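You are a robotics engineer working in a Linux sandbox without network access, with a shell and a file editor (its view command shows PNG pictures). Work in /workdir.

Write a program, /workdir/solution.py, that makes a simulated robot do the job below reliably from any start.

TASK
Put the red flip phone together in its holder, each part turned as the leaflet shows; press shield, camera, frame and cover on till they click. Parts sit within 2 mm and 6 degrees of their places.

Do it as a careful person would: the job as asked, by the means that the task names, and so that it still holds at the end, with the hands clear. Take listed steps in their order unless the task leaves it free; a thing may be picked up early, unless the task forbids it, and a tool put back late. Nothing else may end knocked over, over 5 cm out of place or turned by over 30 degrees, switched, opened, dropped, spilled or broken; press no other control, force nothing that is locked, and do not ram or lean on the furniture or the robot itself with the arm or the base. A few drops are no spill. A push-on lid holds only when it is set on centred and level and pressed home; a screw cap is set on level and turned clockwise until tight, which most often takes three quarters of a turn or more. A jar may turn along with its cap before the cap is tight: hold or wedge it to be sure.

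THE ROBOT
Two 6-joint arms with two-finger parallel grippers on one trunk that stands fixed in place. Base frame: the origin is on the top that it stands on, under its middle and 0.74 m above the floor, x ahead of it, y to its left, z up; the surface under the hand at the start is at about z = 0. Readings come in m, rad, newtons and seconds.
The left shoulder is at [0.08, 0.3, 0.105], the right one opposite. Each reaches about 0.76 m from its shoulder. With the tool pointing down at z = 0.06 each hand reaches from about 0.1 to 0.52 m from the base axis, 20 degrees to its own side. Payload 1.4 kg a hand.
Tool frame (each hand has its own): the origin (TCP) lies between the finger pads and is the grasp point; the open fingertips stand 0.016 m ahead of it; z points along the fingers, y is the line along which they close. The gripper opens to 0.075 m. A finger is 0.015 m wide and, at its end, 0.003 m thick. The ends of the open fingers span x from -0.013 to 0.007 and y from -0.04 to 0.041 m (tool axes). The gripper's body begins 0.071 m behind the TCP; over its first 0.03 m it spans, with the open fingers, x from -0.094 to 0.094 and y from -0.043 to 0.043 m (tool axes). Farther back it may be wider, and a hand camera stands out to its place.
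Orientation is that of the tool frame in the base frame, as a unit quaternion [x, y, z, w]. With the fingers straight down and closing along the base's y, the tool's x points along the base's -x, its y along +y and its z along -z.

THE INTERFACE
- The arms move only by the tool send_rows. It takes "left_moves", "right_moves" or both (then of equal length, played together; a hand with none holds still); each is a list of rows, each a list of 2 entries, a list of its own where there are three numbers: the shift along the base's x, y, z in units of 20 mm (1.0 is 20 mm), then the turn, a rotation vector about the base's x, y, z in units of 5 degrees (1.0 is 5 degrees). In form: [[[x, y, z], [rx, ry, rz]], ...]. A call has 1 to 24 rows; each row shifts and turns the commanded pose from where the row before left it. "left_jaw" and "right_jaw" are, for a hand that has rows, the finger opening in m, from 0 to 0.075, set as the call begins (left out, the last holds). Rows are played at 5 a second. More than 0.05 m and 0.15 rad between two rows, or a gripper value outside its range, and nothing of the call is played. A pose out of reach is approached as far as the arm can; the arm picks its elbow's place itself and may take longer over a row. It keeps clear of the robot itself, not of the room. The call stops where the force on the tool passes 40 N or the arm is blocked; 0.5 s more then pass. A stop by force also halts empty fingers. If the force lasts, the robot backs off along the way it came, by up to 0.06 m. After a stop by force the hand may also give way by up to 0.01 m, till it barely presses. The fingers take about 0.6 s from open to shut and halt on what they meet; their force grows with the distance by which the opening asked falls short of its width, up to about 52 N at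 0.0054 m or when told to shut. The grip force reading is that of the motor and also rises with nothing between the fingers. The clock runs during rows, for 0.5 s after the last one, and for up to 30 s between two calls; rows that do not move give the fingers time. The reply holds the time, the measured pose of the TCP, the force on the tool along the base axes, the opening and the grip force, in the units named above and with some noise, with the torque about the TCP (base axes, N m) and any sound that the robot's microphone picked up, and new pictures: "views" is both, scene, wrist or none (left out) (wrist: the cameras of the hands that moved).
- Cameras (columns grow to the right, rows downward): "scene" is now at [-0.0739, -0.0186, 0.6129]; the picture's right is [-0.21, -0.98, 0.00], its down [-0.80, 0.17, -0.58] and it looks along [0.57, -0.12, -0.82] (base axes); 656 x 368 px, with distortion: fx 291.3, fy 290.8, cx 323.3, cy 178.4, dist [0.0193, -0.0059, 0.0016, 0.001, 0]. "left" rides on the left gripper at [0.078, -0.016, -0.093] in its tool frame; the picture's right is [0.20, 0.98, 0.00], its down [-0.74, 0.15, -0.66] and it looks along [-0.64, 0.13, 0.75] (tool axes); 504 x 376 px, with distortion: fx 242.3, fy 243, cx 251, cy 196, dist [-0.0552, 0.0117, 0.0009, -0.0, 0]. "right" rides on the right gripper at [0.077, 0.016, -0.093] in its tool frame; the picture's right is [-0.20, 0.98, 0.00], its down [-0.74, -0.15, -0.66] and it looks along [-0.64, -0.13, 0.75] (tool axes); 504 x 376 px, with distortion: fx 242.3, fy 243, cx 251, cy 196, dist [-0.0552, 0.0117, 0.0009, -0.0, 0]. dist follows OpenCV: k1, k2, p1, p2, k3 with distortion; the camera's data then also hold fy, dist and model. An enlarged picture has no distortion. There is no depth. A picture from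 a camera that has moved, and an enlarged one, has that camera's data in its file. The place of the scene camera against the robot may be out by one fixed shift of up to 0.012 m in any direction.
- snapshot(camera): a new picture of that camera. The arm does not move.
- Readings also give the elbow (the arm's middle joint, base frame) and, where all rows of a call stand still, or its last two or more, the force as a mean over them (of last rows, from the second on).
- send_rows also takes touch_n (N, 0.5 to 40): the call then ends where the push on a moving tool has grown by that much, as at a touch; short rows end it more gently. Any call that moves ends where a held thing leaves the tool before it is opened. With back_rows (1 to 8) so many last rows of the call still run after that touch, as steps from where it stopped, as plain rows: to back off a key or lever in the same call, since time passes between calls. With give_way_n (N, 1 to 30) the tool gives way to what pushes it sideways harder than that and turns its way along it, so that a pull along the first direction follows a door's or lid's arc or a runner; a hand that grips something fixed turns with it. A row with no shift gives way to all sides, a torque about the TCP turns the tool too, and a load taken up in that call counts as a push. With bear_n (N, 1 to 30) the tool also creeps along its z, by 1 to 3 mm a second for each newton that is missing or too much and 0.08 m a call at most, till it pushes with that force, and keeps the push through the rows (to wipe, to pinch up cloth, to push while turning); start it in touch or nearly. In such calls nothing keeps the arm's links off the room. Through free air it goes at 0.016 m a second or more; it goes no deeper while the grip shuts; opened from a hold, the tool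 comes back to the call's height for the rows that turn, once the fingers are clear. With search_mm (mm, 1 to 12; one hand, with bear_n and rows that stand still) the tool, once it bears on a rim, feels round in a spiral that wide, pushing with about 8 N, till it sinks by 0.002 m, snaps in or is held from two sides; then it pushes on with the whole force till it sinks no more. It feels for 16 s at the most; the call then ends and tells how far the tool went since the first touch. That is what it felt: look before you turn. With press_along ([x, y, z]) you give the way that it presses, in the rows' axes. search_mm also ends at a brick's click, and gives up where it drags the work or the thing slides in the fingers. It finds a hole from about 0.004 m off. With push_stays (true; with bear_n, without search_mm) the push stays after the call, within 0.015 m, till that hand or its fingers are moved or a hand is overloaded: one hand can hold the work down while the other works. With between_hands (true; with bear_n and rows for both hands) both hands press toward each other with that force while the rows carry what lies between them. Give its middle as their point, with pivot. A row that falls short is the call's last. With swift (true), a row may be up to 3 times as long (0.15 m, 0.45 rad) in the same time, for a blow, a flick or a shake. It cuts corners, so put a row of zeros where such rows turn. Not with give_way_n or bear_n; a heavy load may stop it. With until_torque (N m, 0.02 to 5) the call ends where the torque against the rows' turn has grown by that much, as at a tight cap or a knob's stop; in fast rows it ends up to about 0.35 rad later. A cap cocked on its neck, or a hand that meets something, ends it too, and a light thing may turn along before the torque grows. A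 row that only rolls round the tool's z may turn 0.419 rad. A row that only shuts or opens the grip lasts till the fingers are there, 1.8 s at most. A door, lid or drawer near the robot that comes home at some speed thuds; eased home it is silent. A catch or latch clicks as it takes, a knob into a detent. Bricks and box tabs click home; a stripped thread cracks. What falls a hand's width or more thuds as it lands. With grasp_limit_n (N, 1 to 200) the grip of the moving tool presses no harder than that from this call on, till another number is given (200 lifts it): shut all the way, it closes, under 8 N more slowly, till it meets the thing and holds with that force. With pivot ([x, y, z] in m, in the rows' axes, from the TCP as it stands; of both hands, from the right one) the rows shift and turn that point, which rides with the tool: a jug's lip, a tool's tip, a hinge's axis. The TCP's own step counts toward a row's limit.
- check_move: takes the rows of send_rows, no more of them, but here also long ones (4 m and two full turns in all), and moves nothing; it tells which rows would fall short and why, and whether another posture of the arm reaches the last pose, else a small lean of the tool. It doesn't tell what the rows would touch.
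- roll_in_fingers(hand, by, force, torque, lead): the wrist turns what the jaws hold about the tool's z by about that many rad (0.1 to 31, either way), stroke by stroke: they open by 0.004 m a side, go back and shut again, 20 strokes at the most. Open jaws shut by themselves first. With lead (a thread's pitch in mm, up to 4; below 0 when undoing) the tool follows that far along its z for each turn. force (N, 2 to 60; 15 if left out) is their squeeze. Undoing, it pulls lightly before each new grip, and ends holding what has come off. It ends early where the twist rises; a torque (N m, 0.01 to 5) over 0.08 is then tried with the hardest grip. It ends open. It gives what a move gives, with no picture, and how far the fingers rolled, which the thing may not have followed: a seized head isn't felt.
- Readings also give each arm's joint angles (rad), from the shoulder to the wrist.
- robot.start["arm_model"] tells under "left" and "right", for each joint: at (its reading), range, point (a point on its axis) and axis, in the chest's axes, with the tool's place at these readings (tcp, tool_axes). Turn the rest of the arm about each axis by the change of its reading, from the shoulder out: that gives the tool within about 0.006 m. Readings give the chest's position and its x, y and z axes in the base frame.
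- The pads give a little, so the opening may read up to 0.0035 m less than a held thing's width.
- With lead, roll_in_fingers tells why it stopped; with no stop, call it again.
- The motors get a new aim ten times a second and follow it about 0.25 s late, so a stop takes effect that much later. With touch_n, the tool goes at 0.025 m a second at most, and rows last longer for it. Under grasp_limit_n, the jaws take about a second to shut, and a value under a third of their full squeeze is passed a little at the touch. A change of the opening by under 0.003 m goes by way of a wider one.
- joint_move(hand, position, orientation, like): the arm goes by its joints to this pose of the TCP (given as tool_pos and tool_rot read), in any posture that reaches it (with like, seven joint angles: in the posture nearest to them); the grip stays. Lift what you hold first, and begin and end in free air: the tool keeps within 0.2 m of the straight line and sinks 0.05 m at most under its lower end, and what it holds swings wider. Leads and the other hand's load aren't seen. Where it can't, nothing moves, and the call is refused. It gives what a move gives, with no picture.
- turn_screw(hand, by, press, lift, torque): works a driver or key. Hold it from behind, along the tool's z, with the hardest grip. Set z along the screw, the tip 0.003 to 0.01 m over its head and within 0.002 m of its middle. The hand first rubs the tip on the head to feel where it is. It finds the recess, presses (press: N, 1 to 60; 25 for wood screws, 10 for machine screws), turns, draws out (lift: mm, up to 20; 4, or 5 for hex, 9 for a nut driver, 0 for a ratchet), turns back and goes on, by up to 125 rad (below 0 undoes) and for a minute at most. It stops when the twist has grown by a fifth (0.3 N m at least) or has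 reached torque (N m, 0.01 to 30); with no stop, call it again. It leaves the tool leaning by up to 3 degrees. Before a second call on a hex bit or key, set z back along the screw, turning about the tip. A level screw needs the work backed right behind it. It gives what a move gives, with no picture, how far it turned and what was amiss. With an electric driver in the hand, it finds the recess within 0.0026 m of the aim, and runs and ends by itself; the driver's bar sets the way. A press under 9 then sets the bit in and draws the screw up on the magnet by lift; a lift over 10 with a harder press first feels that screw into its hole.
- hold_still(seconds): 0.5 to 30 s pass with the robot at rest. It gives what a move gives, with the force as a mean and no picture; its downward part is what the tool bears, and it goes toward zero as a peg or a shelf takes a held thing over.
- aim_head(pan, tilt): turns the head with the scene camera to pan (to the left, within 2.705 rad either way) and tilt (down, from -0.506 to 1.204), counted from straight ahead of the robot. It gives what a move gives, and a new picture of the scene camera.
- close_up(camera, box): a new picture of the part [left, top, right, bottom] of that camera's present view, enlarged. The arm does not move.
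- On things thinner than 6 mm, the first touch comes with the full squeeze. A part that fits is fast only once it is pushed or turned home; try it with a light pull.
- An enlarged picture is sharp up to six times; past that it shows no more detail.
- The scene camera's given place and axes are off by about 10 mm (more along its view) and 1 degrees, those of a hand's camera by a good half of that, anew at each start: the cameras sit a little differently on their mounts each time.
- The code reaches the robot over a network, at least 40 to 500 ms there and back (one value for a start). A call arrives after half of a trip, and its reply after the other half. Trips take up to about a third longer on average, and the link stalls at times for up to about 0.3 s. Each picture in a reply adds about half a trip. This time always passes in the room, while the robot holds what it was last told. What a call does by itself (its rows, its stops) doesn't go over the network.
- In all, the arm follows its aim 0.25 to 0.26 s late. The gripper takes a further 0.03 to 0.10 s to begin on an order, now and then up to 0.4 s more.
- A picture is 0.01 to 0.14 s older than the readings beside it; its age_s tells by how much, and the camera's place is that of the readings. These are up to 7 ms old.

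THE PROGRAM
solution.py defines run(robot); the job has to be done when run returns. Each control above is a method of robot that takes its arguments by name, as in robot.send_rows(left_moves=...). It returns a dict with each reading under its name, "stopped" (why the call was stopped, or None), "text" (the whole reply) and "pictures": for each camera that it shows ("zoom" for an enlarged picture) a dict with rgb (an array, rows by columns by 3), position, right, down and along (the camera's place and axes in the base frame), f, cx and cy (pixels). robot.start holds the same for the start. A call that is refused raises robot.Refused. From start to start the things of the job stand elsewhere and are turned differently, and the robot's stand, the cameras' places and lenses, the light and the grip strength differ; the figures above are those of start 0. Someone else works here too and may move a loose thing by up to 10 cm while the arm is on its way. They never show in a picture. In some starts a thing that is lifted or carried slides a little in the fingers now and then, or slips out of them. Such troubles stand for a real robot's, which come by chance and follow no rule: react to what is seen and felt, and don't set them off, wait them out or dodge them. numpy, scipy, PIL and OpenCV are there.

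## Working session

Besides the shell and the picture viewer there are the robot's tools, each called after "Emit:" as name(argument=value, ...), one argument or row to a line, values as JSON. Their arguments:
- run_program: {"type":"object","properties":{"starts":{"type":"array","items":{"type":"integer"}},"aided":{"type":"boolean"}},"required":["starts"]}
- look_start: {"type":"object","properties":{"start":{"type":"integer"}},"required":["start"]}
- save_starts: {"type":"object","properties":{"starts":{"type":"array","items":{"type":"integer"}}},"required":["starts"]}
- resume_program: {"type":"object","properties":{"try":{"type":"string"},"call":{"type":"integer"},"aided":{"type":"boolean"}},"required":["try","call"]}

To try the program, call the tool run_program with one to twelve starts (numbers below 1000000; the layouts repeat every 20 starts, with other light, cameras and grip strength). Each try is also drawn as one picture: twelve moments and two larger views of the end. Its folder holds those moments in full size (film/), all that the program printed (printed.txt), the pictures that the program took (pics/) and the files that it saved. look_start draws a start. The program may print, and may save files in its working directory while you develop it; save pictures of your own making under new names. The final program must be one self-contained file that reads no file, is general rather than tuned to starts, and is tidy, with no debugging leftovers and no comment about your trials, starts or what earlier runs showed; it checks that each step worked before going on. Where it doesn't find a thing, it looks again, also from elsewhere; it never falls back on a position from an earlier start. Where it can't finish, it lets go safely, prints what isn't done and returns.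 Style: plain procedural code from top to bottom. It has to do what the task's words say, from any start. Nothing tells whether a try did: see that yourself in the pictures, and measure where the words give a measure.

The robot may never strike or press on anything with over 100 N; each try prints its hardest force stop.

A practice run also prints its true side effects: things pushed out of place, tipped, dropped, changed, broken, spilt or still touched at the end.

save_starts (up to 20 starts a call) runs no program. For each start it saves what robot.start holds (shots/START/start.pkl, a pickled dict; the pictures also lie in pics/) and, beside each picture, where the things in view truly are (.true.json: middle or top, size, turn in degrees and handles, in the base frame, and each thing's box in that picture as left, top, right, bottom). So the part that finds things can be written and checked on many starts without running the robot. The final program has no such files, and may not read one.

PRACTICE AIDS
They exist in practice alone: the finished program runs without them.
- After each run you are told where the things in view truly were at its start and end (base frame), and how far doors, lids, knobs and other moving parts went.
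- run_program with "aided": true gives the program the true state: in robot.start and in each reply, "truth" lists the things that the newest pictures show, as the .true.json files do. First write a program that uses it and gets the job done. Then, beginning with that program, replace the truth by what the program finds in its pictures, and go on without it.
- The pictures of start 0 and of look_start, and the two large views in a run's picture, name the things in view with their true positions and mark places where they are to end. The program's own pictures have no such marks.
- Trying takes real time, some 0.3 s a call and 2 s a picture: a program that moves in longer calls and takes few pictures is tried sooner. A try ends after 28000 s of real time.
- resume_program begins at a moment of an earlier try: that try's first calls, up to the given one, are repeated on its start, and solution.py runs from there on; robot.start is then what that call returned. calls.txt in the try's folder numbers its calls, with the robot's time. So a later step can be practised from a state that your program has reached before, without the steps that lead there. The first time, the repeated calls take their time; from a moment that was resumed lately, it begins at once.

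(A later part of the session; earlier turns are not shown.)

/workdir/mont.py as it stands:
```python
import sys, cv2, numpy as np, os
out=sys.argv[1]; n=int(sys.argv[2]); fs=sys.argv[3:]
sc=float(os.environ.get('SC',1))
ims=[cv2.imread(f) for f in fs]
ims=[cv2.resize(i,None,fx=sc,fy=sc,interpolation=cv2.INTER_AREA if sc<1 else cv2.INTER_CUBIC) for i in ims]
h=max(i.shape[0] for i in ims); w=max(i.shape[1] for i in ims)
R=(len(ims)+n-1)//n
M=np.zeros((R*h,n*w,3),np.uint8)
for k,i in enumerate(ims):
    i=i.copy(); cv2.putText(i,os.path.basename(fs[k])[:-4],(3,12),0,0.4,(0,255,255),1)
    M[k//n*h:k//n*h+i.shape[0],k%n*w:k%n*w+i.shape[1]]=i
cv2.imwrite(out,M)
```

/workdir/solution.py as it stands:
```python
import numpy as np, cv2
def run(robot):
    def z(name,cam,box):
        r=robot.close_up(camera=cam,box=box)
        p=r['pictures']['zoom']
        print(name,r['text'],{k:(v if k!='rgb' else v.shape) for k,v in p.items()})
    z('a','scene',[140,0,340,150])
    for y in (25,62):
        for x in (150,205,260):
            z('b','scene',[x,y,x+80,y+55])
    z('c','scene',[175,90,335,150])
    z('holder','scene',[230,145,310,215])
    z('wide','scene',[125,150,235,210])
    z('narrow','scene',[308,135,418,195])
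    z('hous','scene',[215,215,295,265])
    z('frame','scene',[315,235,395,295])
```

View /workdir/tmp/a.png

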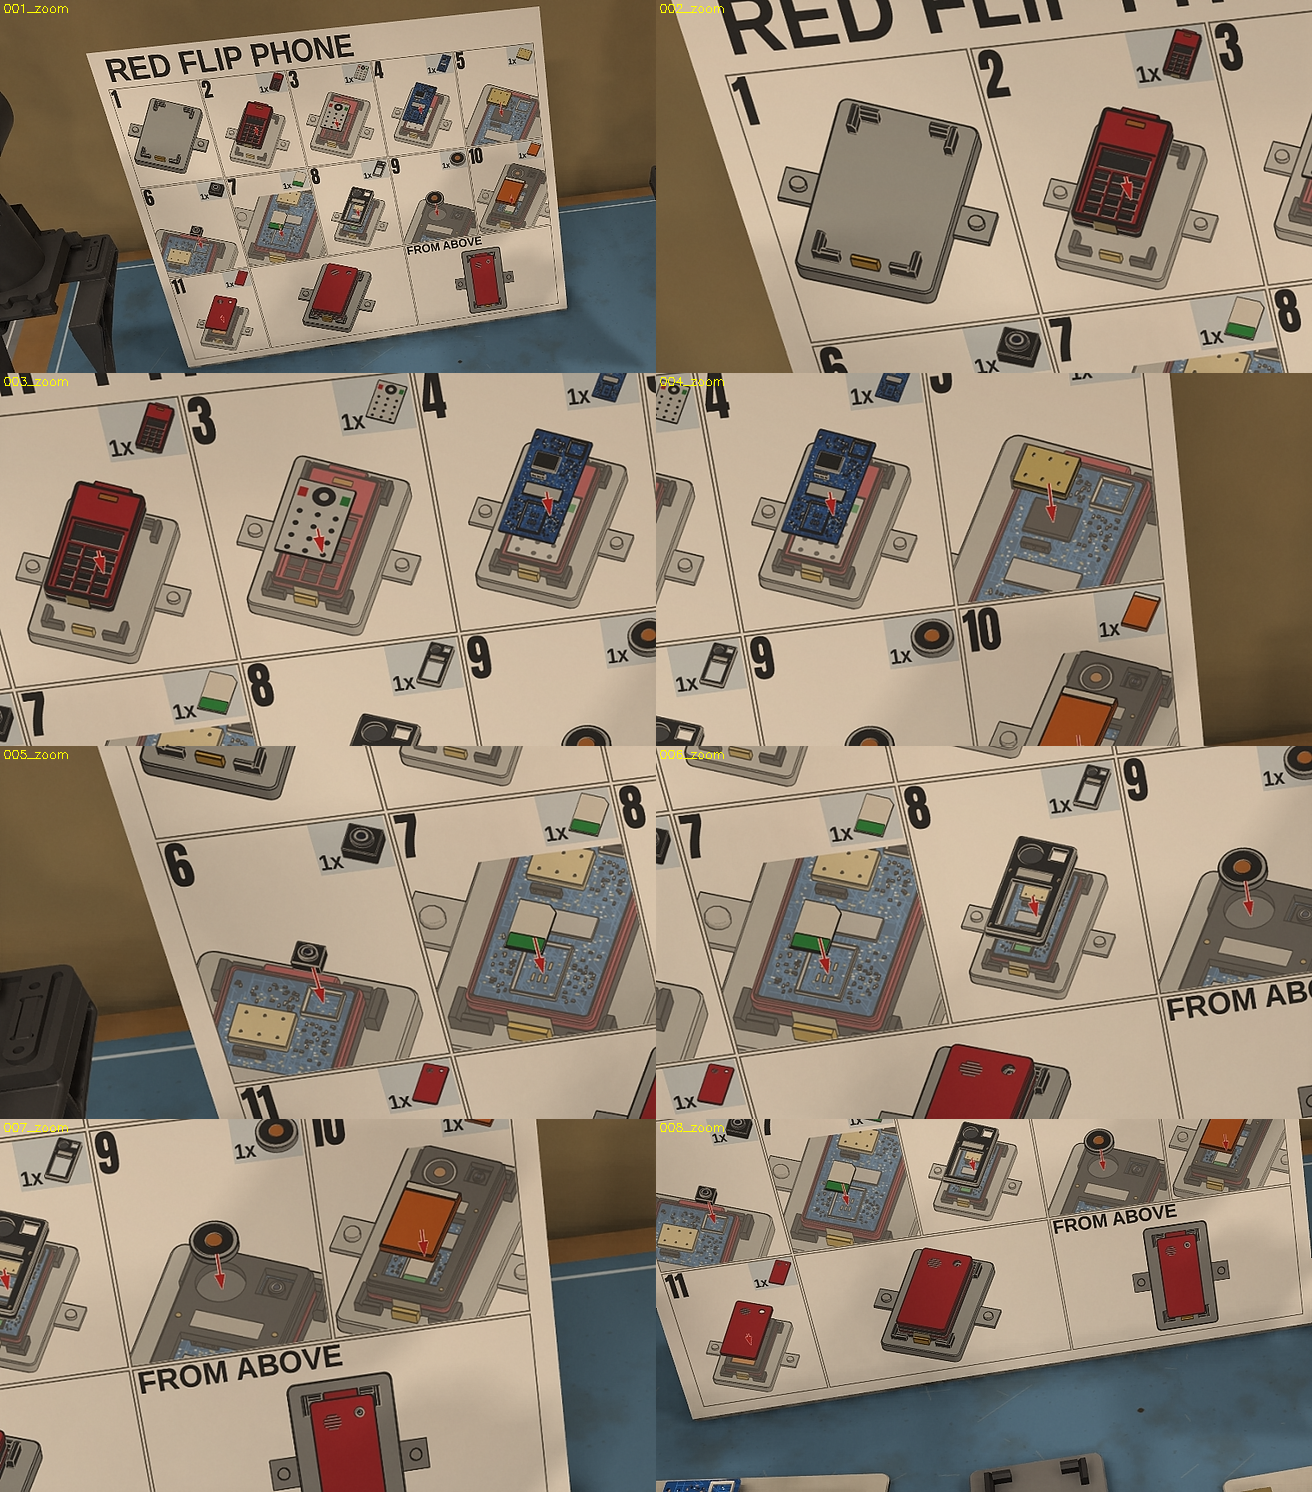

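View /workdir/tmp/b.png

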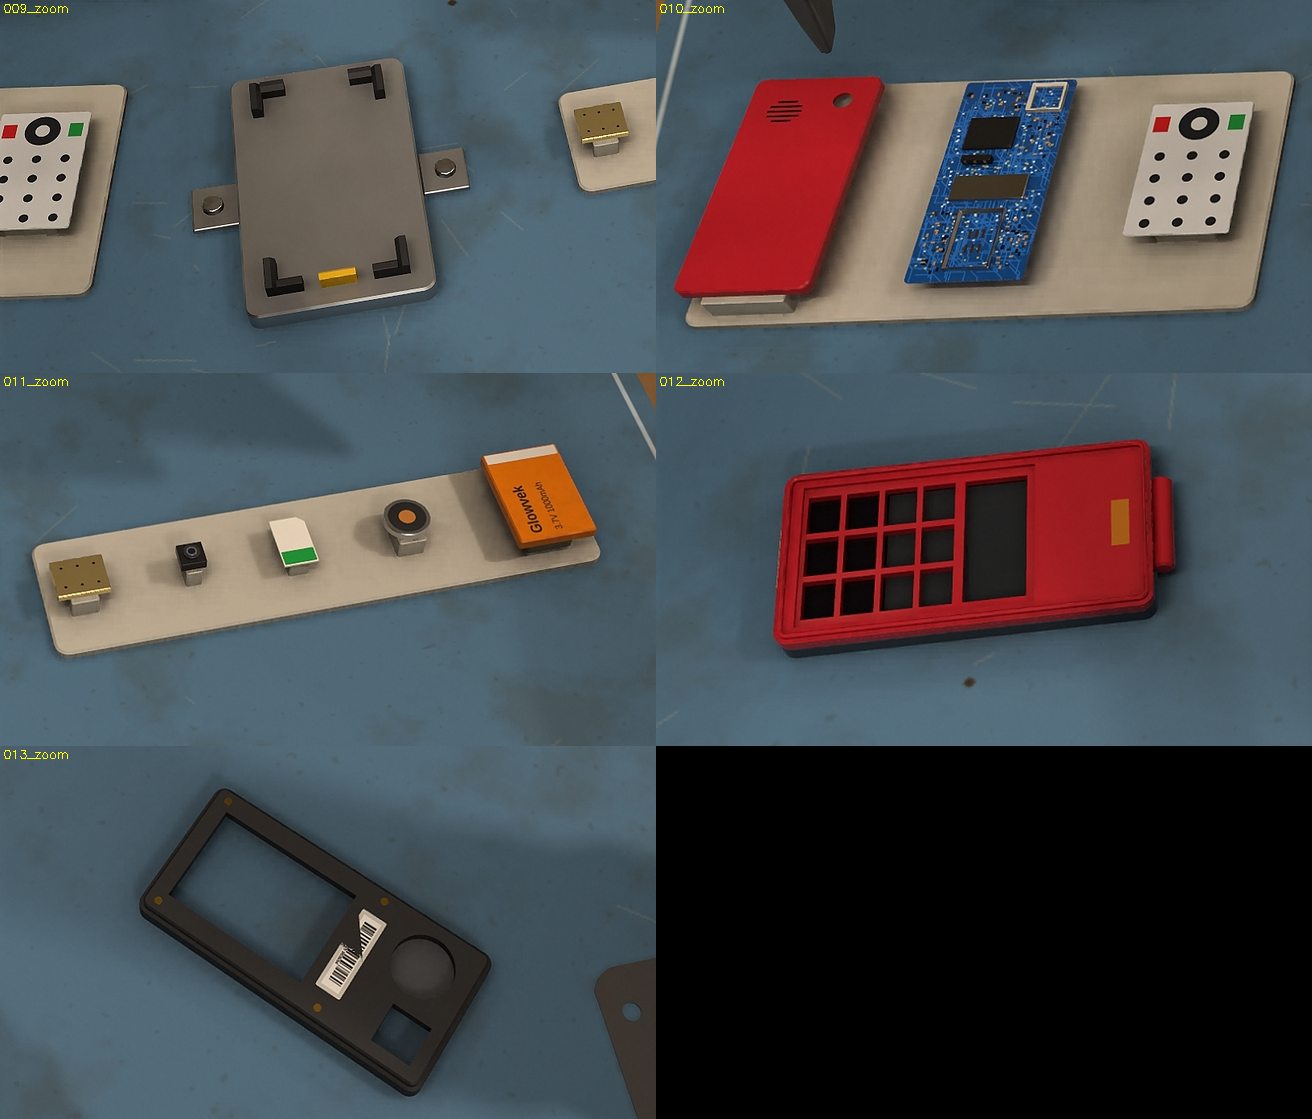

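```bash
cd /workdir; mkdir -p dev; cat > dev/base.py <<'E'
import numpy as np, cv2, pickle, time
from scipy.spatial.transform import Rotation as Rot
np.set_printoptions(precision=2,suppress=True,linewidth=200)
LOG=[]
class Rec:
    def __init__(s,r):
        s.r=r; s.start=r.start; s.Refused=r.Refused; s.last=r.start; s.n=0
    def __getattr__(s,name):
        def f(**k):
            r=getattr(s.r,name)(**k)
            if 'left_tool_pos' in r: s.last=r
            d={a:b for a,b in r.items() if a!='pictures'}
            d['pictures']={c:{a:b for a,b in p.items() if a!='rgb'} for c,p in r.get('pictures',{}).items()}
            if d['pictures']: s.n+=1
            d['call']=name; d['args']=k; d['pic']=s.n; d['tag']=TAG[0]
            d['cmd']={h:(CMD[h][0].copy(),CMD[h][1].as_quat()) for h in CMD}
            d['state']={a:b for a,b in s.last.items() if a not in('pictures','text','arm_model','truth')}
            LOG.append(d); return r
        return f
CMD={}; TAG=['']
DOWN=Rot.from_quat([0,1,0,0])
def init(robot):
    for h in ('left','right'):
        CMD[h]=[np.array(robot.start[h+'_tool_pos']),Rot.from_quat(robot.start[h+'_tool_rot'])]
    return Rec(robot)
def ori(yaw=0,pitch=0,roll=0):
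    return Rot.from_euler('ZYX',[yaw,pitch,roll],degrees=True)*DOWN
def go(robot,h,p,R=None,step=0.03,still=0,**k):
    p=np.array(p,float); R=CMD[h][1] if R is None else R
    d=p-CMD[h][0]; w=(R*CMD[h][1].inv()).as_rotvec()
    n=int(max(1,np.ceil(np.linalg.norm(d)/step),np.ceil(np.linalg.norm(w)/0.14)))
    rows=[[list(d/n/0.02),list(np.degrees(w)/n/5)]]*n+[[[0,0,0],[0,0,0]]]*still
    CMD[h]=[p,R]
    for i in range(0,len(rows),24):
        r=robot.send_rows(**{h+'_moves':rows[i:i+24]},**k)
    return r
def show(r,h,t=''):
    e=(np.array(r[h+'_tool_pos'])-CMD[h][0])*1000
    w=np.degrees((Rot.from_quat(r[h+'_tool_rot'])*CMD[h][1].inv()).as_rotvec())
    print(t,'t%.1f'%r['clock'],'cmd',CMD[h][0]*1000,'pos',np.array(r[h+'_tool_pos'])*1000,'err',e,w,'F',r[h+'_ft_force'],r['stopped'] or '')
def save():
    pickle.dump(LOG,open('log.pkl','wb'))
E
cat > dev/e1.py <<'E'
def run(robot):
    robot=init(robot); h='right'
    t0=time.time()
    show(go(robot,h,CMD[h][0]),h,'zero')
    r=go(robot,h,[0.37,0.02,0.09],ori(0),views='both'); show(r,h,'go'); print(r['text']); print(r.keys())
    for i in range(3): show(go(robot,h,CMD[h][0]),h,'zero')
    show(robot.hold_still(seconds=3),h,'hold')
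    for ax in range(3):
        for s in (1,-1):
            for i in range(8):
                p=CMD[h][0].copy(); p[ax]+=s*0.001
                show(go(robot,h,p),h,'step%d'%ax)
    print('real',time.time()-t0)
    r=robot.close_up(camera=h,box=[0,0,504,376]); print(r['text'],r.keys(),r.get('truth'))
    r=robot.close_up(camera=h,box=[125,20,377,208])
    go(robot,h,CMD[h][0],right_jaw=0.02,views='wrist')
    r=robot.close_up(camera=h,box=[200,130,284,193])
    go(robot,h,CMD[h][0],right_jaw=0.0,views='wrist',still=2)
    r=robot.close_up(camera=h,box=[200,130,284,193])
    print('real',time.time()-t0)
    save()
E
cat dev/base.py dev/e1.py > solution.py
```

```text
(no output)
```

Emit:
run_program(
  starts=[0],
  aided=true,
)

```text
start 0: the program ran to its end; ended at 54 s after 60 calls; force stops 0; side effects: none; picture: runs/004_start0/film.png
truly, at the start (base frame, m): flip phone housing middle [0.221, 0.077, 0.007], turned 175.0 degrees; key mat middle [0.397, 0.161, 0.015], turned -99.0 degrees; circuit board middle [0.41, 0.24, 0.015], turned -99.0 degrees; sim card middle [0.376, -0.192, 0.013], turned -89.0 degrees; ringer middle [0.377, -0.242, 0.015], turned -89.0 degrees; flat battery middle [0.378, -0.301, 0.016], turned -89.0 degrees; shield can middle [0.374, -0.099, 0.014], turned -89.0 degrees; camera module middle [0.375, -0.147, 0.016], turned -89.0 degrees; middle frame middle [0.123, -0.116, 0.005], turned 134.0 degrees; battery cover middle [0.423, 0.323, 0.015], turned -99.0 degrees; wide parts rest middle [0.41, 0.24, 0.007], turned -99.0 degrees; narrow parts rest middle [0.376, -0.203, 0.007], turned -89.0 degrees; case hood middle [0.41, 0.565, 0.04], turned -90.0 degrees; leaflet middle [0.621, 0.039, 0.133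], turned -89.0 degrees; board rest middle [0.46, 0.675, 0.007], turned -90.0 degrees
truly, at the end (base frame, m): flip phone housing middle [0.221, 0.077, 0.007], turned 175.0 degrees; key mat middle [0.397, 0.161, 0.015], turned -99.0 degrees; circuit board middle [0.41, 0.24, 0.015], turned -99.0 degrees; sim card middle [0.376, -0.192, 0.013], turned -89.0 degrees; ringer middle [0.377, -0.242, 0.015], turned -89.0 degrees; shield can middle [0.374, -0.099, 0.014], turned -89.0 degrees; camera module middle [0.375, -0.147, 0.016], turned -89.0 degrees; middle frame middle [0.123, -0.116, 0.005], turned 134.0 degrees; battery cover middle [0.423, 0.323, 0.015], turned -99.0 degrees; wide parts rest middle [0.41, 0.24, 0.007], turned -99.0 degrees; narrow parts rest middle [0.376, -0.203, 0.007], turned -89.0 degrees; leaflet middle [0.621, 0.039, 0.133], turned -89.0 degrees; case hood middle [0.41, 0.565, 0.04], turned -90.0 degrees; board rest middle [0.46, 0.675, 0.007], turned -90.0 degrees
1.8] err [ -4.  -17.3  -0.2] [ 0.46 -0.11 -0.23] F [4.2, 4.1, 1.6] 
step2 t49.6 cmd [370.  20.  91.] pos [366.2   3.   90.8] err [ -3.8 -17.   -0.2] [ 0.57 -0.23 -0.23] F [3.2, 3.4, 1.7] 
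step2 t50.5 cmd [370.  20.  90.] pos [366.2   2.8  89.9] err [ -3.8 -17.2  -0.1] [ 0.46 -0.11 -0.23] F [4.1, 4.8, 1.6] 
real 44.309011459350586
0.94 times; it has an f, cx and cy of its own dict_keys(['stopped', 'text', '0.94 times; it has an f, cx and cy of its own', 'truth', 'pictures']) [{'name': 'flip phone housing', 'centre': [0.221, 0.077, 0.007], 'size': [0.052, 0.112, 0.013], 'yaw': 175.0, 'tilt': 0, 'foot_top_z': [0.0, 0.013]}, {'name': 'key mat', 'centre': [0.397, 0.161, 0.015], 'size': [0.042, 0.066, 0.004], 'yaw': -99.0, 'tilt': 0, 'foot_top_z': [0.013, 0.017]}, {'name': 'circuit board', 'centre': [0.41, 0.24, 0.015], 'size': [0.046, 0.1, 0.004], 'yaw': -99.0, 'tilt': 0, 'foot_top_z': [0.013, 0.017]}, {'name': 'sim card', 'centre': [0.376, -0.192, 0.013], 'size': [0.015, 0.025, 0.001], 'yaw': -89.0, 'tilt': 0, 'foot_top_z': [0.013, 0.014]}, {'name': 'ringer', 'centre': [0.377, -0.242, 0.015], 'size': [0.02, 0.02, 0.004], 'yaw': -89.0, 'tilt': 0, 'foot_top_z': [0.013, 0.017]}, {'name': 'shield can', 'centre': [0.374, -0.099, 0.014], 'size': [0.023, 0.019, 0.003], 'yaw': -89.0, 'tilt': 0, 'foot_top_z': [0.013, 0.016]}, {'name': 'camera module', 'centre': [0.375, -0.147, 0.016], 'size': [0.011, 0.011, 0.006], 'yaw': -89.0, 'tilt': 0, 'foot_top_z': [0.013, 0.019]}, {'name': 'middle frame', 'centre': [0.123, -0.116, 0.005], 'size': [0.052, 0.106, 0.009], 'yaw': 134.0, 'tilt': 0, 'foot_top_z': [0.0, 0.009]}, {'name': 'battery cover', 'centre': [0.423, 0.323, 0.015], 'size': [0.052, 0.106, 0.004], 'yaw': -99.0, 'tilt': 0, 'foot_top_z': [0.013, 0.017]}, {'name': 'wide parts rest', 'centre': [0.41, 0.24, 0.007], 'size': [0.222, 0.12, 0.013], 'yaw': -99.0, 'tilt': 0, 'foot_top_z': [0.0, 0.013]}, {'name': 'narrow parts rest', 'centre': [0.376, -0.203, 0.007], 'size': [0.24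, 0.06, 0.013], 'yaw': -89.0, 'tilt': 0, 'foot_top_z': [0.0, 0.013]}, {'name': 'leaflet', 'centre': [0.621, 0.039, 0.133], 'size': [0.42, 0.193, 0.265], 'yaw': -89.0, 'tilt': 0, 'foot_top_z': [0.0, 0.265]}, {'name': 'case hood', 'centre': [0.41, 0.565, 0.04], 'size': [0.072, 0.05, 0.081], 'yaw': -90.0, 'tilt': 0, 'foot_top_z': [0.0, 0.081]}, {'name': 'board rest', 'centre': [0.46, 0.675, 0.007], 'size': [0.076, 0.056, 0.013], 'yaw': -90.0, 'tilt': 0, 'foot_top_z': [0.0, 0.013]}]
real 51.749515533447266
```

```bash
cd /workdir; ls runs/004_start0 runs/004_start0/pics | grep -v json | tr '\n' ' '; grep -v "name'" runs/004_start0/printed.txt | sed -e 's/cmd.*pos/pos/' | cut -c1-130; P=runs/004_start0/pics; python3 mont.py tmp/a.png 3 $(ls $P/*.png | grep -v 000_)
```

```text
runs/004_start0: calls.txt film film.png log.pkl pics printed.txt solution.py  runs/004_start0/pics: 000_left.png 000_right.png 000_scene.png 002_right.png 002_scene.png 063_zoom.png 064_zoom.png 065_right.png 067_zoom.png 068_right.png 069_zoom.png zero t0.8 pos [ 399.5 -296.5  130.8] err [0.1 0.2 0.1] [ 0.11 -0.    0.12] F [-0.3, -0.2, -0.9] 
go t3.6 pos [370.6   7.   91.6] err [  0.6 -13.    1.6] [ 0.92 -0.46  0.8 ] F [-7.0, -6.4, -3.0] 
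clock: 3.6
left_tool_pos: [0.3998, 0.2964, 0.1303]
left_tool_rot: [-0.003, 1.0, -0.004, 0.004]
left_ft_force: [-0.1, 0.2, 0.5]
left_wrist_torque: [-0.01, 0.0, 0.01]
left_grip_width: 0.075
left_finger_force: 0.0
left_joint angles: [0.005, 0.433, 0.0, 1.272, 1.428, 1.562, 0.012]
left_elbow: [0.1909, 0.299, 0.3451]
right_tool_pos: [0.3706, 0.007, 0.0916]
right_tool_rot: [-0.007, 1.0, 0.008, 0.004]
right_ft_force: [-7.0, -6.4, -3.0]
right_wrist_torque: [0.04, 0.02, 0.04]
right_grip_width: 0.075
right_finger_force: 0.0
right_joint angles: [0.712, 0.853, 0.0, 0.745, 1.527, 1.564, 0.698]
right_elbow: [0.226, -0.1569, 0.2789]
right hand out of reach, approached as far as the arm can: row 11 (row 11: joint 4 at its end (1 is at the shoulder); short by 0.0
right joints allow a turn about the tool's z of: [1.222, 0.0]
chest position: [0.0, -0.0001, 0.1047]
chest axes: [[1.0, 0.0, 0.0], [0.0, 1.0, 0.0], [0.0, 0.0, 1.0]]
head pan, tilt: [-0.211, 0.955]
dict_keys(['stopped', 'text', 'clock', 'left_tool_pos', 'left_tool_rot', 'left_ft_force', 'left_wrist_torque', 'left_grip_width', 
zero t4.7 pos [370.1   5.8  91.7] err [  0.1 -14.2   1.7] [ 0.69 -0.23  0.46] F [-3.2, -2.2, -0.6] 
zero t5.5 pos [370.2   5.8  91.7] err [  0.2 -14.2   1.7] [ 0.69 -0.23  0.46] F [-1.9, -2.5, 0.0] 
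zero t6.5 pos [370.2   5.8  91.7] err [  0.2 -14.2   1.7] [ 0.69 -0.23  0.46] F [-2.4, -2.8, -1.0] 
hold t10.1 pos [369.9   6.   91.6] err [ -0.1 -14.    1.6] [ 0.69 -0.23  0.46] F [-2.7, -1.9, -0.4] 
step0 t11.0 pos [370.4   5.5  91.6] err [ -0.6 -14.5   1.6] [ 0.69 -0.23  0.34] F [1.1, 2.1, 1.4] 
step0 t11.8 pos [371.    5.6  92. ] err [ -1.  -14.4   2. ] [ 0.8  -0.34  0.46] F [-8.2, -5.7, -1.9] 
step0 t12.7 pos [372.1   4.9  91.9] err [ -0.9 -15.1   1.9] [ 0.8  -0.34  0.23] F [-4.4, -3.5, -1.2] 
step0 t13.5 pos [373.    5.3  91.2] err [ -1.  -14.7   1.2] [ 0.8  -0.34  0.23] F [-8.4, -6.5, -2.5] 
step0 t14.4 pos [374.5   4.7  91.1] err [ -0.5 -15.3   1.1] [ 0.8  -0.23  0.  ] F [0.8, 1.4, 0.5] 
step0 t15.3 pos [372.4   2.8  87.6] err [ -3.6 -17.2  -2.4] [0.34 0.23 0.  ] F [6.0, 4.9, 1.2] 
step0 t16.1 pos [373.1   3.1  87.9] err [ -3.9 -16.9  -2.1] [0.46 0.11 0.  ] F [-1.8, -0.2, -2.6] 
step0 t17.0 pos [373.2   3.1  88. ] err [ -4.8 -16.9  -2. ] [0.46 0.11 0.  ] F [-2.0, 0.2, -2.3] 
step0 t17.8 pos [372.5   2.5  87.5] err [ -4.5 -17.5  -2.5] [0.34 0.23 0.  ] F [8.0, 6.9, 2.5] 
step0 t18.7 pos [371.5   2.2  88. ] err [ -4.5 -17.8  -2. ] [0.46 0.11 0.  ] F [5.9, 4.8, 1.1] 
step0 t19.5 pos [370.9   2.7  88.1] err [ -4.1 -17.3  -1.9] [0.46 0.11 0.11] F [8.0, 6.7, 1.8] 
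step0 t20.4 pos [369.8   2.1  88.1] err [ -4.2 -17.9  -1.9] [0.34 0.11 0.23] F [7.4, 6.5, 2.8] 
step0 t21.2 pos [369.3   2.4  88. ] err [ -3.7 -17.6  -2. ] [0.34 0.11 0.23] F [8.2, 6.2, 2.1] 
step0 t22.0 pos [368.1   1.9  88.4] err [ -3.9 -18.1  -1.6] [0.34 0.11 0.34] F [2.4, 2.2, -1.1] 
step0 t22.9 pos [367.2   1.6  88.3] err [ -3.8 -18.4  -1.7] [0.34 0.11 0.34] F [7.6, 6.4, 1.1] 
step0 t23.7 pos [366.4   1.5  88. ] err [ -3.6 -18.5  -2. ] [0.46 0.11 0.46] F [7.4, 6.7, 2.0] 
step1 t24.5 pos [365.8   2.2  88.2] err [ -4.2 -18.8  -1.8] [0.46 0.11 0.46] F [1.5, 0.7, -1.7] 
step1 t25.4 pos [366.3   3.1  88.6] err [ -3.7 -18.9  -1.4] [ 0.46 -0.11  0.46] F [-2.1, -3.6, -3.8] 
step1 t26.3 pos [368.    6.2  91.6] err [ -2.  -16.8   1.6] [ 1.03 -0.69  0.46] F [-6.4, -6.5, -2.7] 
step1 t27.1 pos [367.5   6.8  91.2] err [ -2.5 -17.2   1.2] [ 1.03 -0.69  0.46] F [-4.8, -4.6, -1.4] 
step1 t27.9 pos [367.6   8.7  90.6] err [ -2.4 -16.3   0.6] [ 1.15 -0.69  0.46] F [-6.6, -7.2, -3.1] 
step1 t28.8 pos [367.7   9.   90.9] err [ -2.3 -17.    0.9] [ 1.15 -0.8   0.34] F [-7.2, -7.3, -3.7] 
step1 t29.6 pos [368.2  10.7  91.4] err [ -1.8 -16.3   1.4] [ 1.15 -0.8   0.34] F [-7.2, -6.2, -3.8] 
step1 t30.5 pos [368.7  11.9  90.3] err [ -1.3 -16.1   0.3] [ 1.15 -0.92  0.46] F [-8.0, -7.2, -3.0] 
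step1 t31.3 pos [368.8  11.6  90.5] err [ -1.2 -15.4   0.5] [ 1.15 -0.8   0.34] F [-0.1, -0.7, 0.0] 
step1 t32.1 pos [368.2   9.9  89.3] err [ -1.8 -16.1  -0.7] [ 0.92 -0.57  0.34] F [4.1, 4.8, 1.8] 
step1 t33.0 pos [366.7   8.8  87.4] err [ -3.3 -16.2  -2.6] [ 0.57 -0.23  0.34] F [6.6, 6.7, 2.1] 
step1 t33.8 pos [366.8   7.8  87.7] err [ -3.2 -16.2  -2.3] [ 0.57 -0.11  0.23] F [7.2, 7.3, 2.4] 
step1 t34.7 pos [365.9   5.8  87.5] err [ -4.1 -17.2  -2.5] [0.46 0.11 0.11] F [8.5, 6.0, 1.8] 
step1 t35.5 pos [365.4   5.2  87.7] err [ -4.6 -16.8  -2.3] [0.46 0.11 0.11] F [7.2, 7.0, 1.8] 
step1 t36.3 pos [365.8   3.7  88.2] err [ -4.2 -17.3  -1.8] [ 0.46  0.11 -0.11] F [6.4, 7.1, 2.1] 
step1 t37.2 pos [365.9   3.7  88.2] err [ -4.1 -16.3  -1.8] [ 0.46  0.   -0.11] F [7.1, 6.5, 2.2] 
step2 t38.0 pos [365.1   2.3  88.6] err [ -4.9 -17.7  -2.4] [ 0.34  0.11 -0.23] F [5.1, 6.3, 0.9] 
step2 t38.8 pos [366.8   3.1  90.1] err [ -3.2 -16.9  -1.9] [ 0.57 -0.23 -0.23] F [-2.5, -2.3, -2.3] 
step2 t39.7 pos [367.2   3.6  91.1] err [ -2.8 -16.4  -1.9] [ 0.8  -0.46 -0.23] F [-2.9, -2.2, -3.0] 
step2 t40.5 pos [368.4   4.6  93.2] err [ -1.6 -15.4  -0.8] [ 1.03 -0.69 -0.11] F [-4.6, -3.0, -2.5] 
step2 t41.3 pos [367.9   4.4  93.6] err [ -2.1 -15.6  -1.4] [ 1.03 -0.57 -0.23] F [-5.0, -3.1, -2.0] 
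step2 t42.1 pos [368.5   4.5  96. ] err [ -1.5 -15.5   0. ] [ 1.15 -0.8  -0.23] F [-6.5, -4.7, -3.0] 
step2 t43.0 pos [368.1   4.5  96.4] err [ -1.9 -15.5  -0.6] [ 1.15 -0.8  -0.23] F [-4.8, -5.5, -2.6] 
step2 t43.8 pos [368.3   4.7  97.9] err [ -1.7 -15.3  -0.1] [ 1.15 -0.8  -0.23] F [-4.5, -5.6, -3.8] 
step2 t44.6 pos [368.5   4.3  97.8] err [ -1.5 -15.7   0.8] [ 1.15 -0.8  -0.23] F [-2.8, -2.0, 0.0] 
step2 t45.4 pos [367.4   4.1  96.9] err [ -2.6 -15.9   0.9] [ 1.03 -0.57 -0.23] F [1.7, 1.9, 2.5] 
step2 t46.3 pos [367.3   4.   96.5] err [ -2.7 -16.    1.5] [ 0.92 -0.57 -0.23] F [1.9, 1.7, 1.8] 
step2 t47.1 pos [365.8   2.3  93.6] err [ -4.2 -17.7  -0.4] [ 0.46 -0.11 -0.23] F [5.4, 4.9, 2.6] 
step2 t48.0 pos [365.8   3.2  93.1] err [ -4.2 -16.8   0.1] [ 0.57 -0.23 -0.11] F [4.2, 3.0, 2.1] 
step2 t48.8 pos [366.    2.7  91.8] err [ -4.  -17.3  -0.2] [ 0.46 -0.11 -0.23] F [4.2, 4.1, 1.6] 
step2 t49.6 pos [366.2   3.   90.8] err [ -3.8 -17.   -0.2] [ 0.57 -0.23 -0.23] F [3.2, 3.4, 1.7] 
step2 t50.5 pos [366.2   2.8  89.9] err [ -3.8 -17.2  -0.1] [ 0.46 -0.11 -0.23] F [4.1, 4.8, 1.6] 
real 44.309011459350586
real 51.749515533447266
```

View /workdir/tmp/a.png

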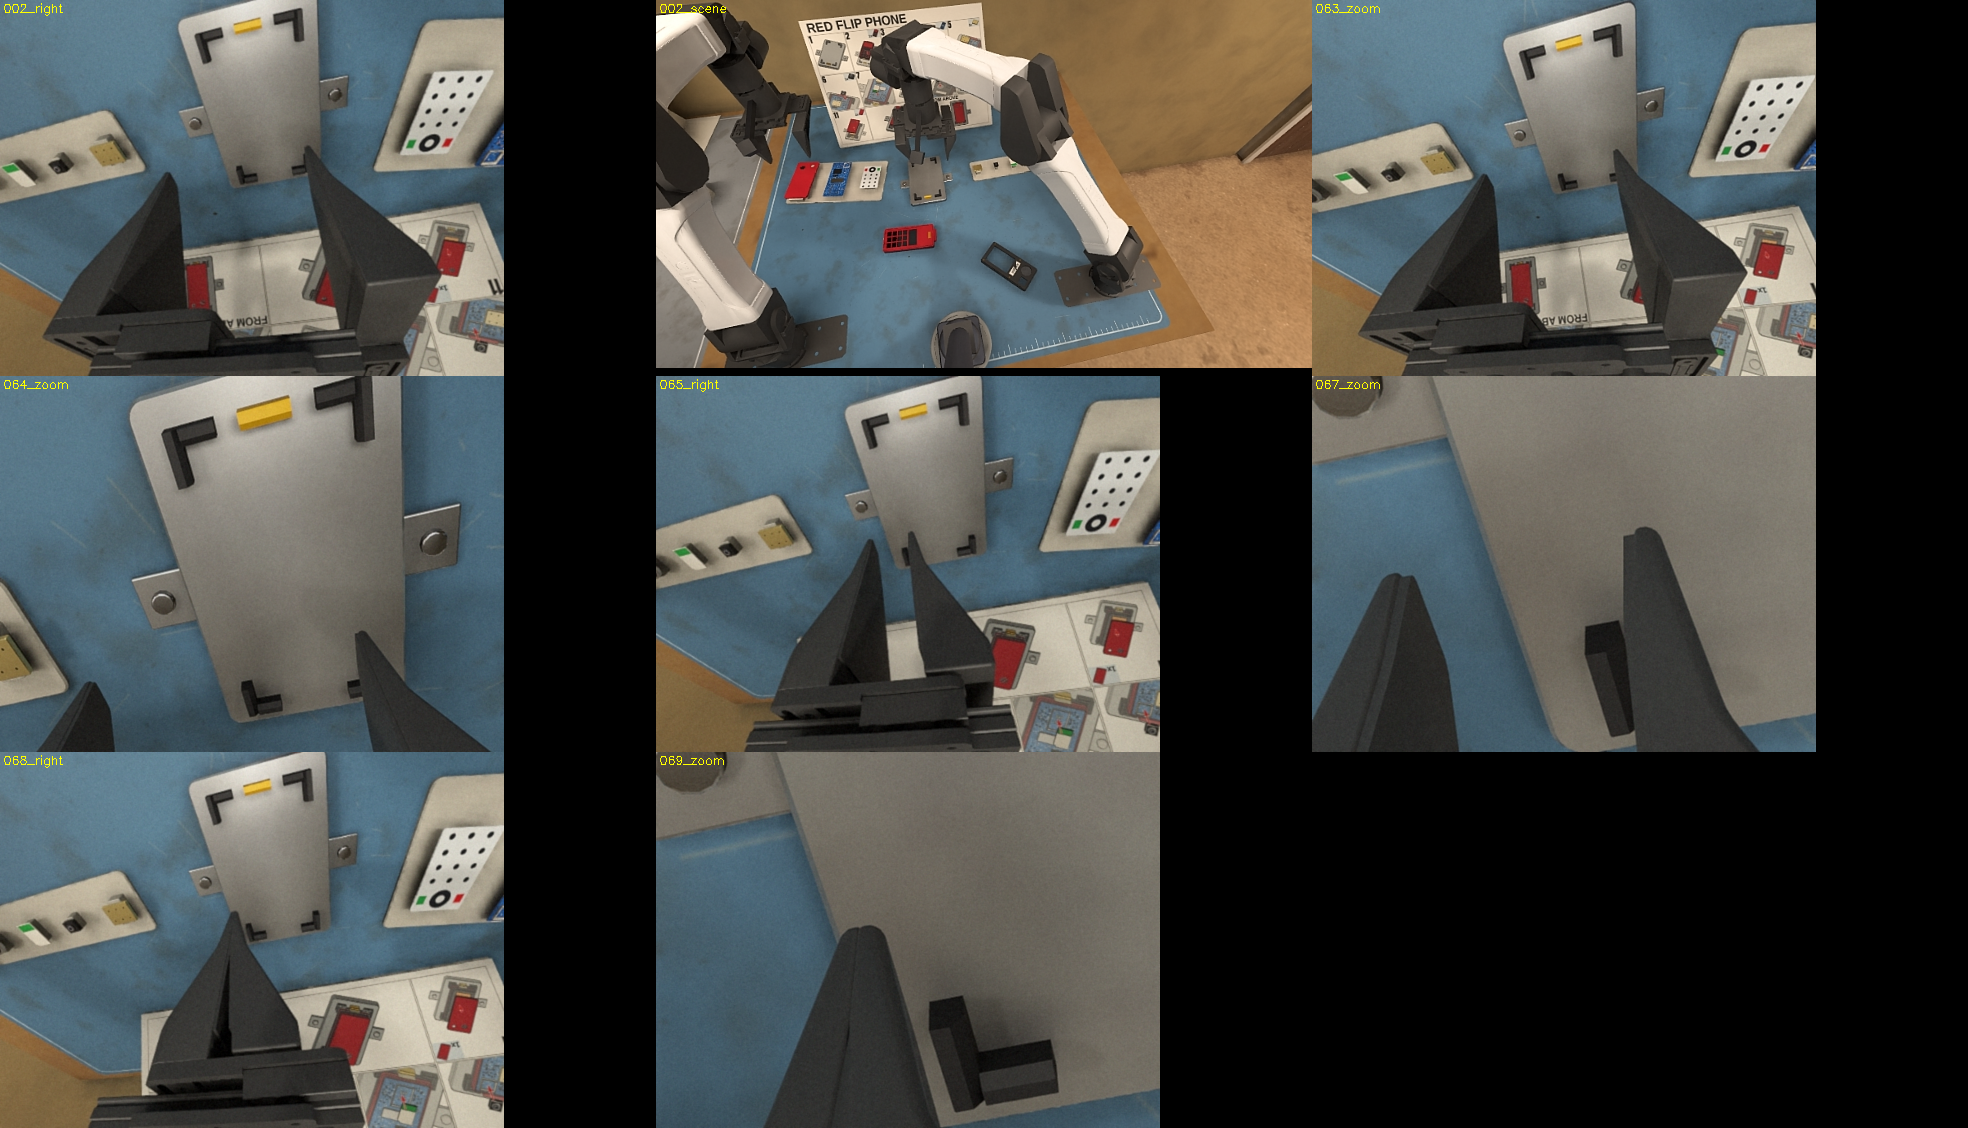

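```bash
cd /workdir; python3 - <<'E'
import pickle
L=pickle.load(open('runs/004_start0/log.pkl','rb'))
for i,d in enumerate(L[:16]):
    ex=[l for l in d['text'].split('\n') if not l.startswith(('left_','right_','chest','head','clock'))]
    print(i,d.get('right_joint angles'),ex)
E
cat > dev/kin.py <<'E'
import numpy as np
from scipy.spatial.transform import Rotation as Rot
def fk(m,q,chest=(0,0,0.105),jac=False):
    R=np.eye(3); t=np.array(chest,float); A=[];P=[]
    for i in range(7):
        a=np.array(m['axis'][i],float); p=np.array(m['point'][i])
        if not a.any(): continue
        a/=np.linalg.norm(a)
        A.append(R@a); P.append(R@p+t)
        r=Rot.from_rotvec(a*(q[i]-m['at'][i])).as_matrix()
        t=t+R@(p-r@p); R=R@r
    T=np.eye(4); T[:3,3]=R@np.array(m['tcp'])+t; T[:3,:3]=R@Rot.from_matrix(np.array(m['tool_axes']).T).as_matrix()
    if jac:
        A=np.array(A);P=np.array(P)
        return T,np.vstack([np.cross(A,T[:3,3]-P).T,A.T])
    return T
IDX=[0,1,3,4,5,6]
def ik(m,p,R,q=None):
    q=np.array(m['at'] if q is None else q,float)
    for _ in range(60):
        T,J=fk(m,q,jac=True)
        e=np.r_[p-T[:3,3],Rot.from_matrix(R@T[:3,:3].T).as_rotvec()]
        if np.linalg.norm(e)<1e-6: return q
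        d=np.linalg.solve(J.T@J+1e-6*np.eye(6),J.T@e)
        q[IDX]+=d*min(1,0.3/np.abs(d).max())
    return None
E
python3 - <<'E'
import sys; sys.path.insert(0,'/workdir/dev')
from kin import *; from base import ori
import pickle
s=pickle.load(open('/workdir/shots/0/start.pkl','rb')); m=s['arm_model']['right']
print(fk(m,[0.712, 0.853, 0.0, 0.745, 1.527, 1.564, 0.698])[:3,3]*1000)
rs=np.arange(0.1,0.62,0.04)
print('r    ',' '.join('%5.2f'%r for r in rs))
for z in (0.02,0.03,0.045,0.06,0.08,0.1,0.13,0.16):
    row=[]
    for r in rs:
        q=ik(m,np.array([0.06+r,-0.3,z]),ori(0).as_matrix())
        row.append('  -- ' if q is None else '%5.1f'%np.degrees(1.536-q[4]))
    print('%.3f'%z,' '.join(row))
for r in (0.1,0.14,0.18,0.5,0.54): print(r,ik(m,np.array([0.06+r,-0.3,0.02]),ori(0).as_matrix()))
E
```

```text
0 [0.005, 0.433, 0.0, 1.274, 1.428, 1.564, 0.01] ["right joints allow a turn about the tool's z of: [2.094, -2.094]"]
1 [0.712, 0.853, 0.0, 0.745, 1.527, 1.564, 0.698] ['right hand out of reach, approached as far as the arm can: row 11 (row 11: joint 4 at its end (1 is at the shoulder); short by 0.016 m and 0.0 rad)', "right joints allow a turn about the tool's z of: [1.222, 0.0]"]
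2 [0.71, 0.852, 0.0, 0.745, 1.532, 1.564, 0.702] ["right joints allow a turn about the tool's z of: [1.222, 0.0]"]
3 [0.71, 0.852, 0.0, 0.745, 1.532, 1.564, 0.702] ["right joints allow a turn about the tool's z of: [1.222, 0.0]"]
4 [0.71, 0.852, 0.0, 0.745, 1.532, 1.564, 0.702] ["right joints allow a turn about the tool's z of: [1.222, 0.0]"]
5 [0.71, 0.853, 0.0, 0.745, 1.532, 1.564, 0.702] []
6 [0.709, 0.852, 0.0, 0.745, 1.532, 1.564, 0.702] ["right joints allow a turn about the tool's z of: [1.222, 0.0]"]
7 [0.709, 0.855, 0.0, 0.74, 1.534, 1.564, 0.702] ["right joints allow a turn about the tool's z of: [1.222, 0.0]"]
8 [0.705, 0.855, 0.0, 0.74, 1.532, 1.564, 0.702] ["right joints allow a turn about the tool's z of: [1.222, 0.0]"]
9 [0.705, 0.86, 0.0, 0.731, 1.536, 1.564, 0.702] ["right joints allow a turn about the tool's z of: [1.222, 0.0]"]
10 [0.702, 0.867, 0.0, 0.721, 1.541, 1.564, 0.702] ["right joints allow a turn about the tool's z of: [1.222, 0.0]"]
11 [0.702, 0.86, 0.0, 0.747, 1.532, 1.564, 0.702] ["right joints allow a turn about the tool's z of: [1.222, 0.0]"]
12 [0.702, 0.862, 0.0, 0.744, 1.532, 1.564, 0.702] ["right joints allow a turn about the tool's z of: [1.222, 0.0]"]
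13 [0.702, 0.862, 0.0, 0.744, 1.532, 1.564, 0.702] ['right hand out of reach, approached as far as the arm can: row 1 (row 1: joint 4 at its end (1 is at the shoulder); short by 0.003 m and 0.0 rad)', "right joints allow a turn about the tool's z of: [1.222, 0.0]"]
14 [0.702, 0.859, 0.0, 0.754, 1.529, 1.564, 0.702] ["right joints allow a turn about the tool's z of: [1.222, -0.175]"]
15 [0.702, 0.85, 0.0, 0.768, 1.522, 1.564, 0.702] ["right joints allow a turn about the tool's z of: [1.222, -0.175]"]
[370.63   6.91  91.3 ]
r      0.10  0.14  0.18  0.22  0.26  0.30  0.34  0.38  0.42  0.46  0.50  0.54  0.58
0.020  30.9  35.1  37.0  37.2  35.9  33.4  29.7  24.6  17.4   4.3   --    --    -- 
0.030  28.1  32.4  34.4  34.7  33.6  31.3  27.7  22.6  15.3   0.9   --    --    -- 
0.045  24.0  28.4  30.6  31.1  30.2  28.0  24.6  19.5  12.0   --    --    --    -- 
0.060  20.2  24.5  26.9  27.6  26.8  24.8  21.4  16.3   8.5   --    --    --    -- 
0.080  15.4  19.6  22.0  22.9  22.3  20.4  17.1  11.9   3.4   --    --    --    -- 
0.100  10.8  14.9  17.3  18.3  17.8  16.0  12.6   7.3  -2.6   --    --    --    -- 
0.130   4.2   8.1  10.5  11.4  11.0   9.2   5.7  -0.5   --    --    --    --    -- 
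0.160  -2.1   1.5   3.7   4.6   4.1   2.1  -1.9  -9.8   --    --    --    --    -- 
0.1 [ 0.   -0.45  0.    2.59  1.    1.57  0.  ]
0.14 [ 0.   -0.26  0.    2.48  0.92  1.57  0.  ]
0.18 [ 0.   -0.09  0.    2.34  0.89  1.57  0.  ]
0.5 None
0.54 None
```

```bash
cd /workdir; cat > dev/topview.py <<'E'
import numpy as np, cv2, pickle, json
def proj(p,X):
    R=np.array([p['right'],p['down'],p['along']]); c=(X-np.array(p['position']))@R.T
    x=c[...,0]/c[...,2]; y=c[...,1]/c[...,2]
    if 'dist' in p:
        k1,k2,p1,p2,k3=p['dist']; r=x*x+y*y; s=1+k1*r+k2*r*r+k3*r**3
        x,y=x*s+2*p1*x*y+p2*(r+2*x*x),y*s+p1*(r+2*y*y)+2*p2*x*y
    return np.stack([p['f']*x+p['cx'],p.get('fy',p['f'])*y+p['cy']],-1)
def truth(i):
    T={}
    for c in ('scene','left','right'):
        for t in json.load(open(f'/workdir/shots/{i}/pics/000_{c}.true.json'))['things']: T[t['name']]=t
    return T
if __name__=='__main__':
    ims=[]
    for i in range(20):
        p=pickle.load(open(f'/workdir/shots/{i}/start.pkl','rb'))['pictures']['scene']
        xs=np.arange(0.56,0.04,-0.0025); ys=np.arange(0.46,-0.52,-0.0025)
        X=np.stack(np.broadcast_arrays(xs[:,None],ys[None],0.008),-1)
        uv=proj(p,X).astype(np.float32)
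        im=cv2.remap(p['rgb'][:,:,::-1].copy(),uv[...,0],uv[...,1],cv2.INTER_LINEAR)
        l=truth(i)['leaflet']['centre']
        cv2.circle(im,(int((0.46-l[1])/0.0025),int((0.56-l[0]+0.25)/0.0025)),2,(0,255,255),-1)
        cv2.putText(im,str(i),(5,20),0,0.7,(0,255,255),2); ims.append(im)
    cv2.imwrite('/workdir/tmp/a.png',np.vstack([np.hstack(ims[k:k+4]) for k in range(0,20,4)]))
E
python3 dev/topview.py
```

```text
(no output)
```

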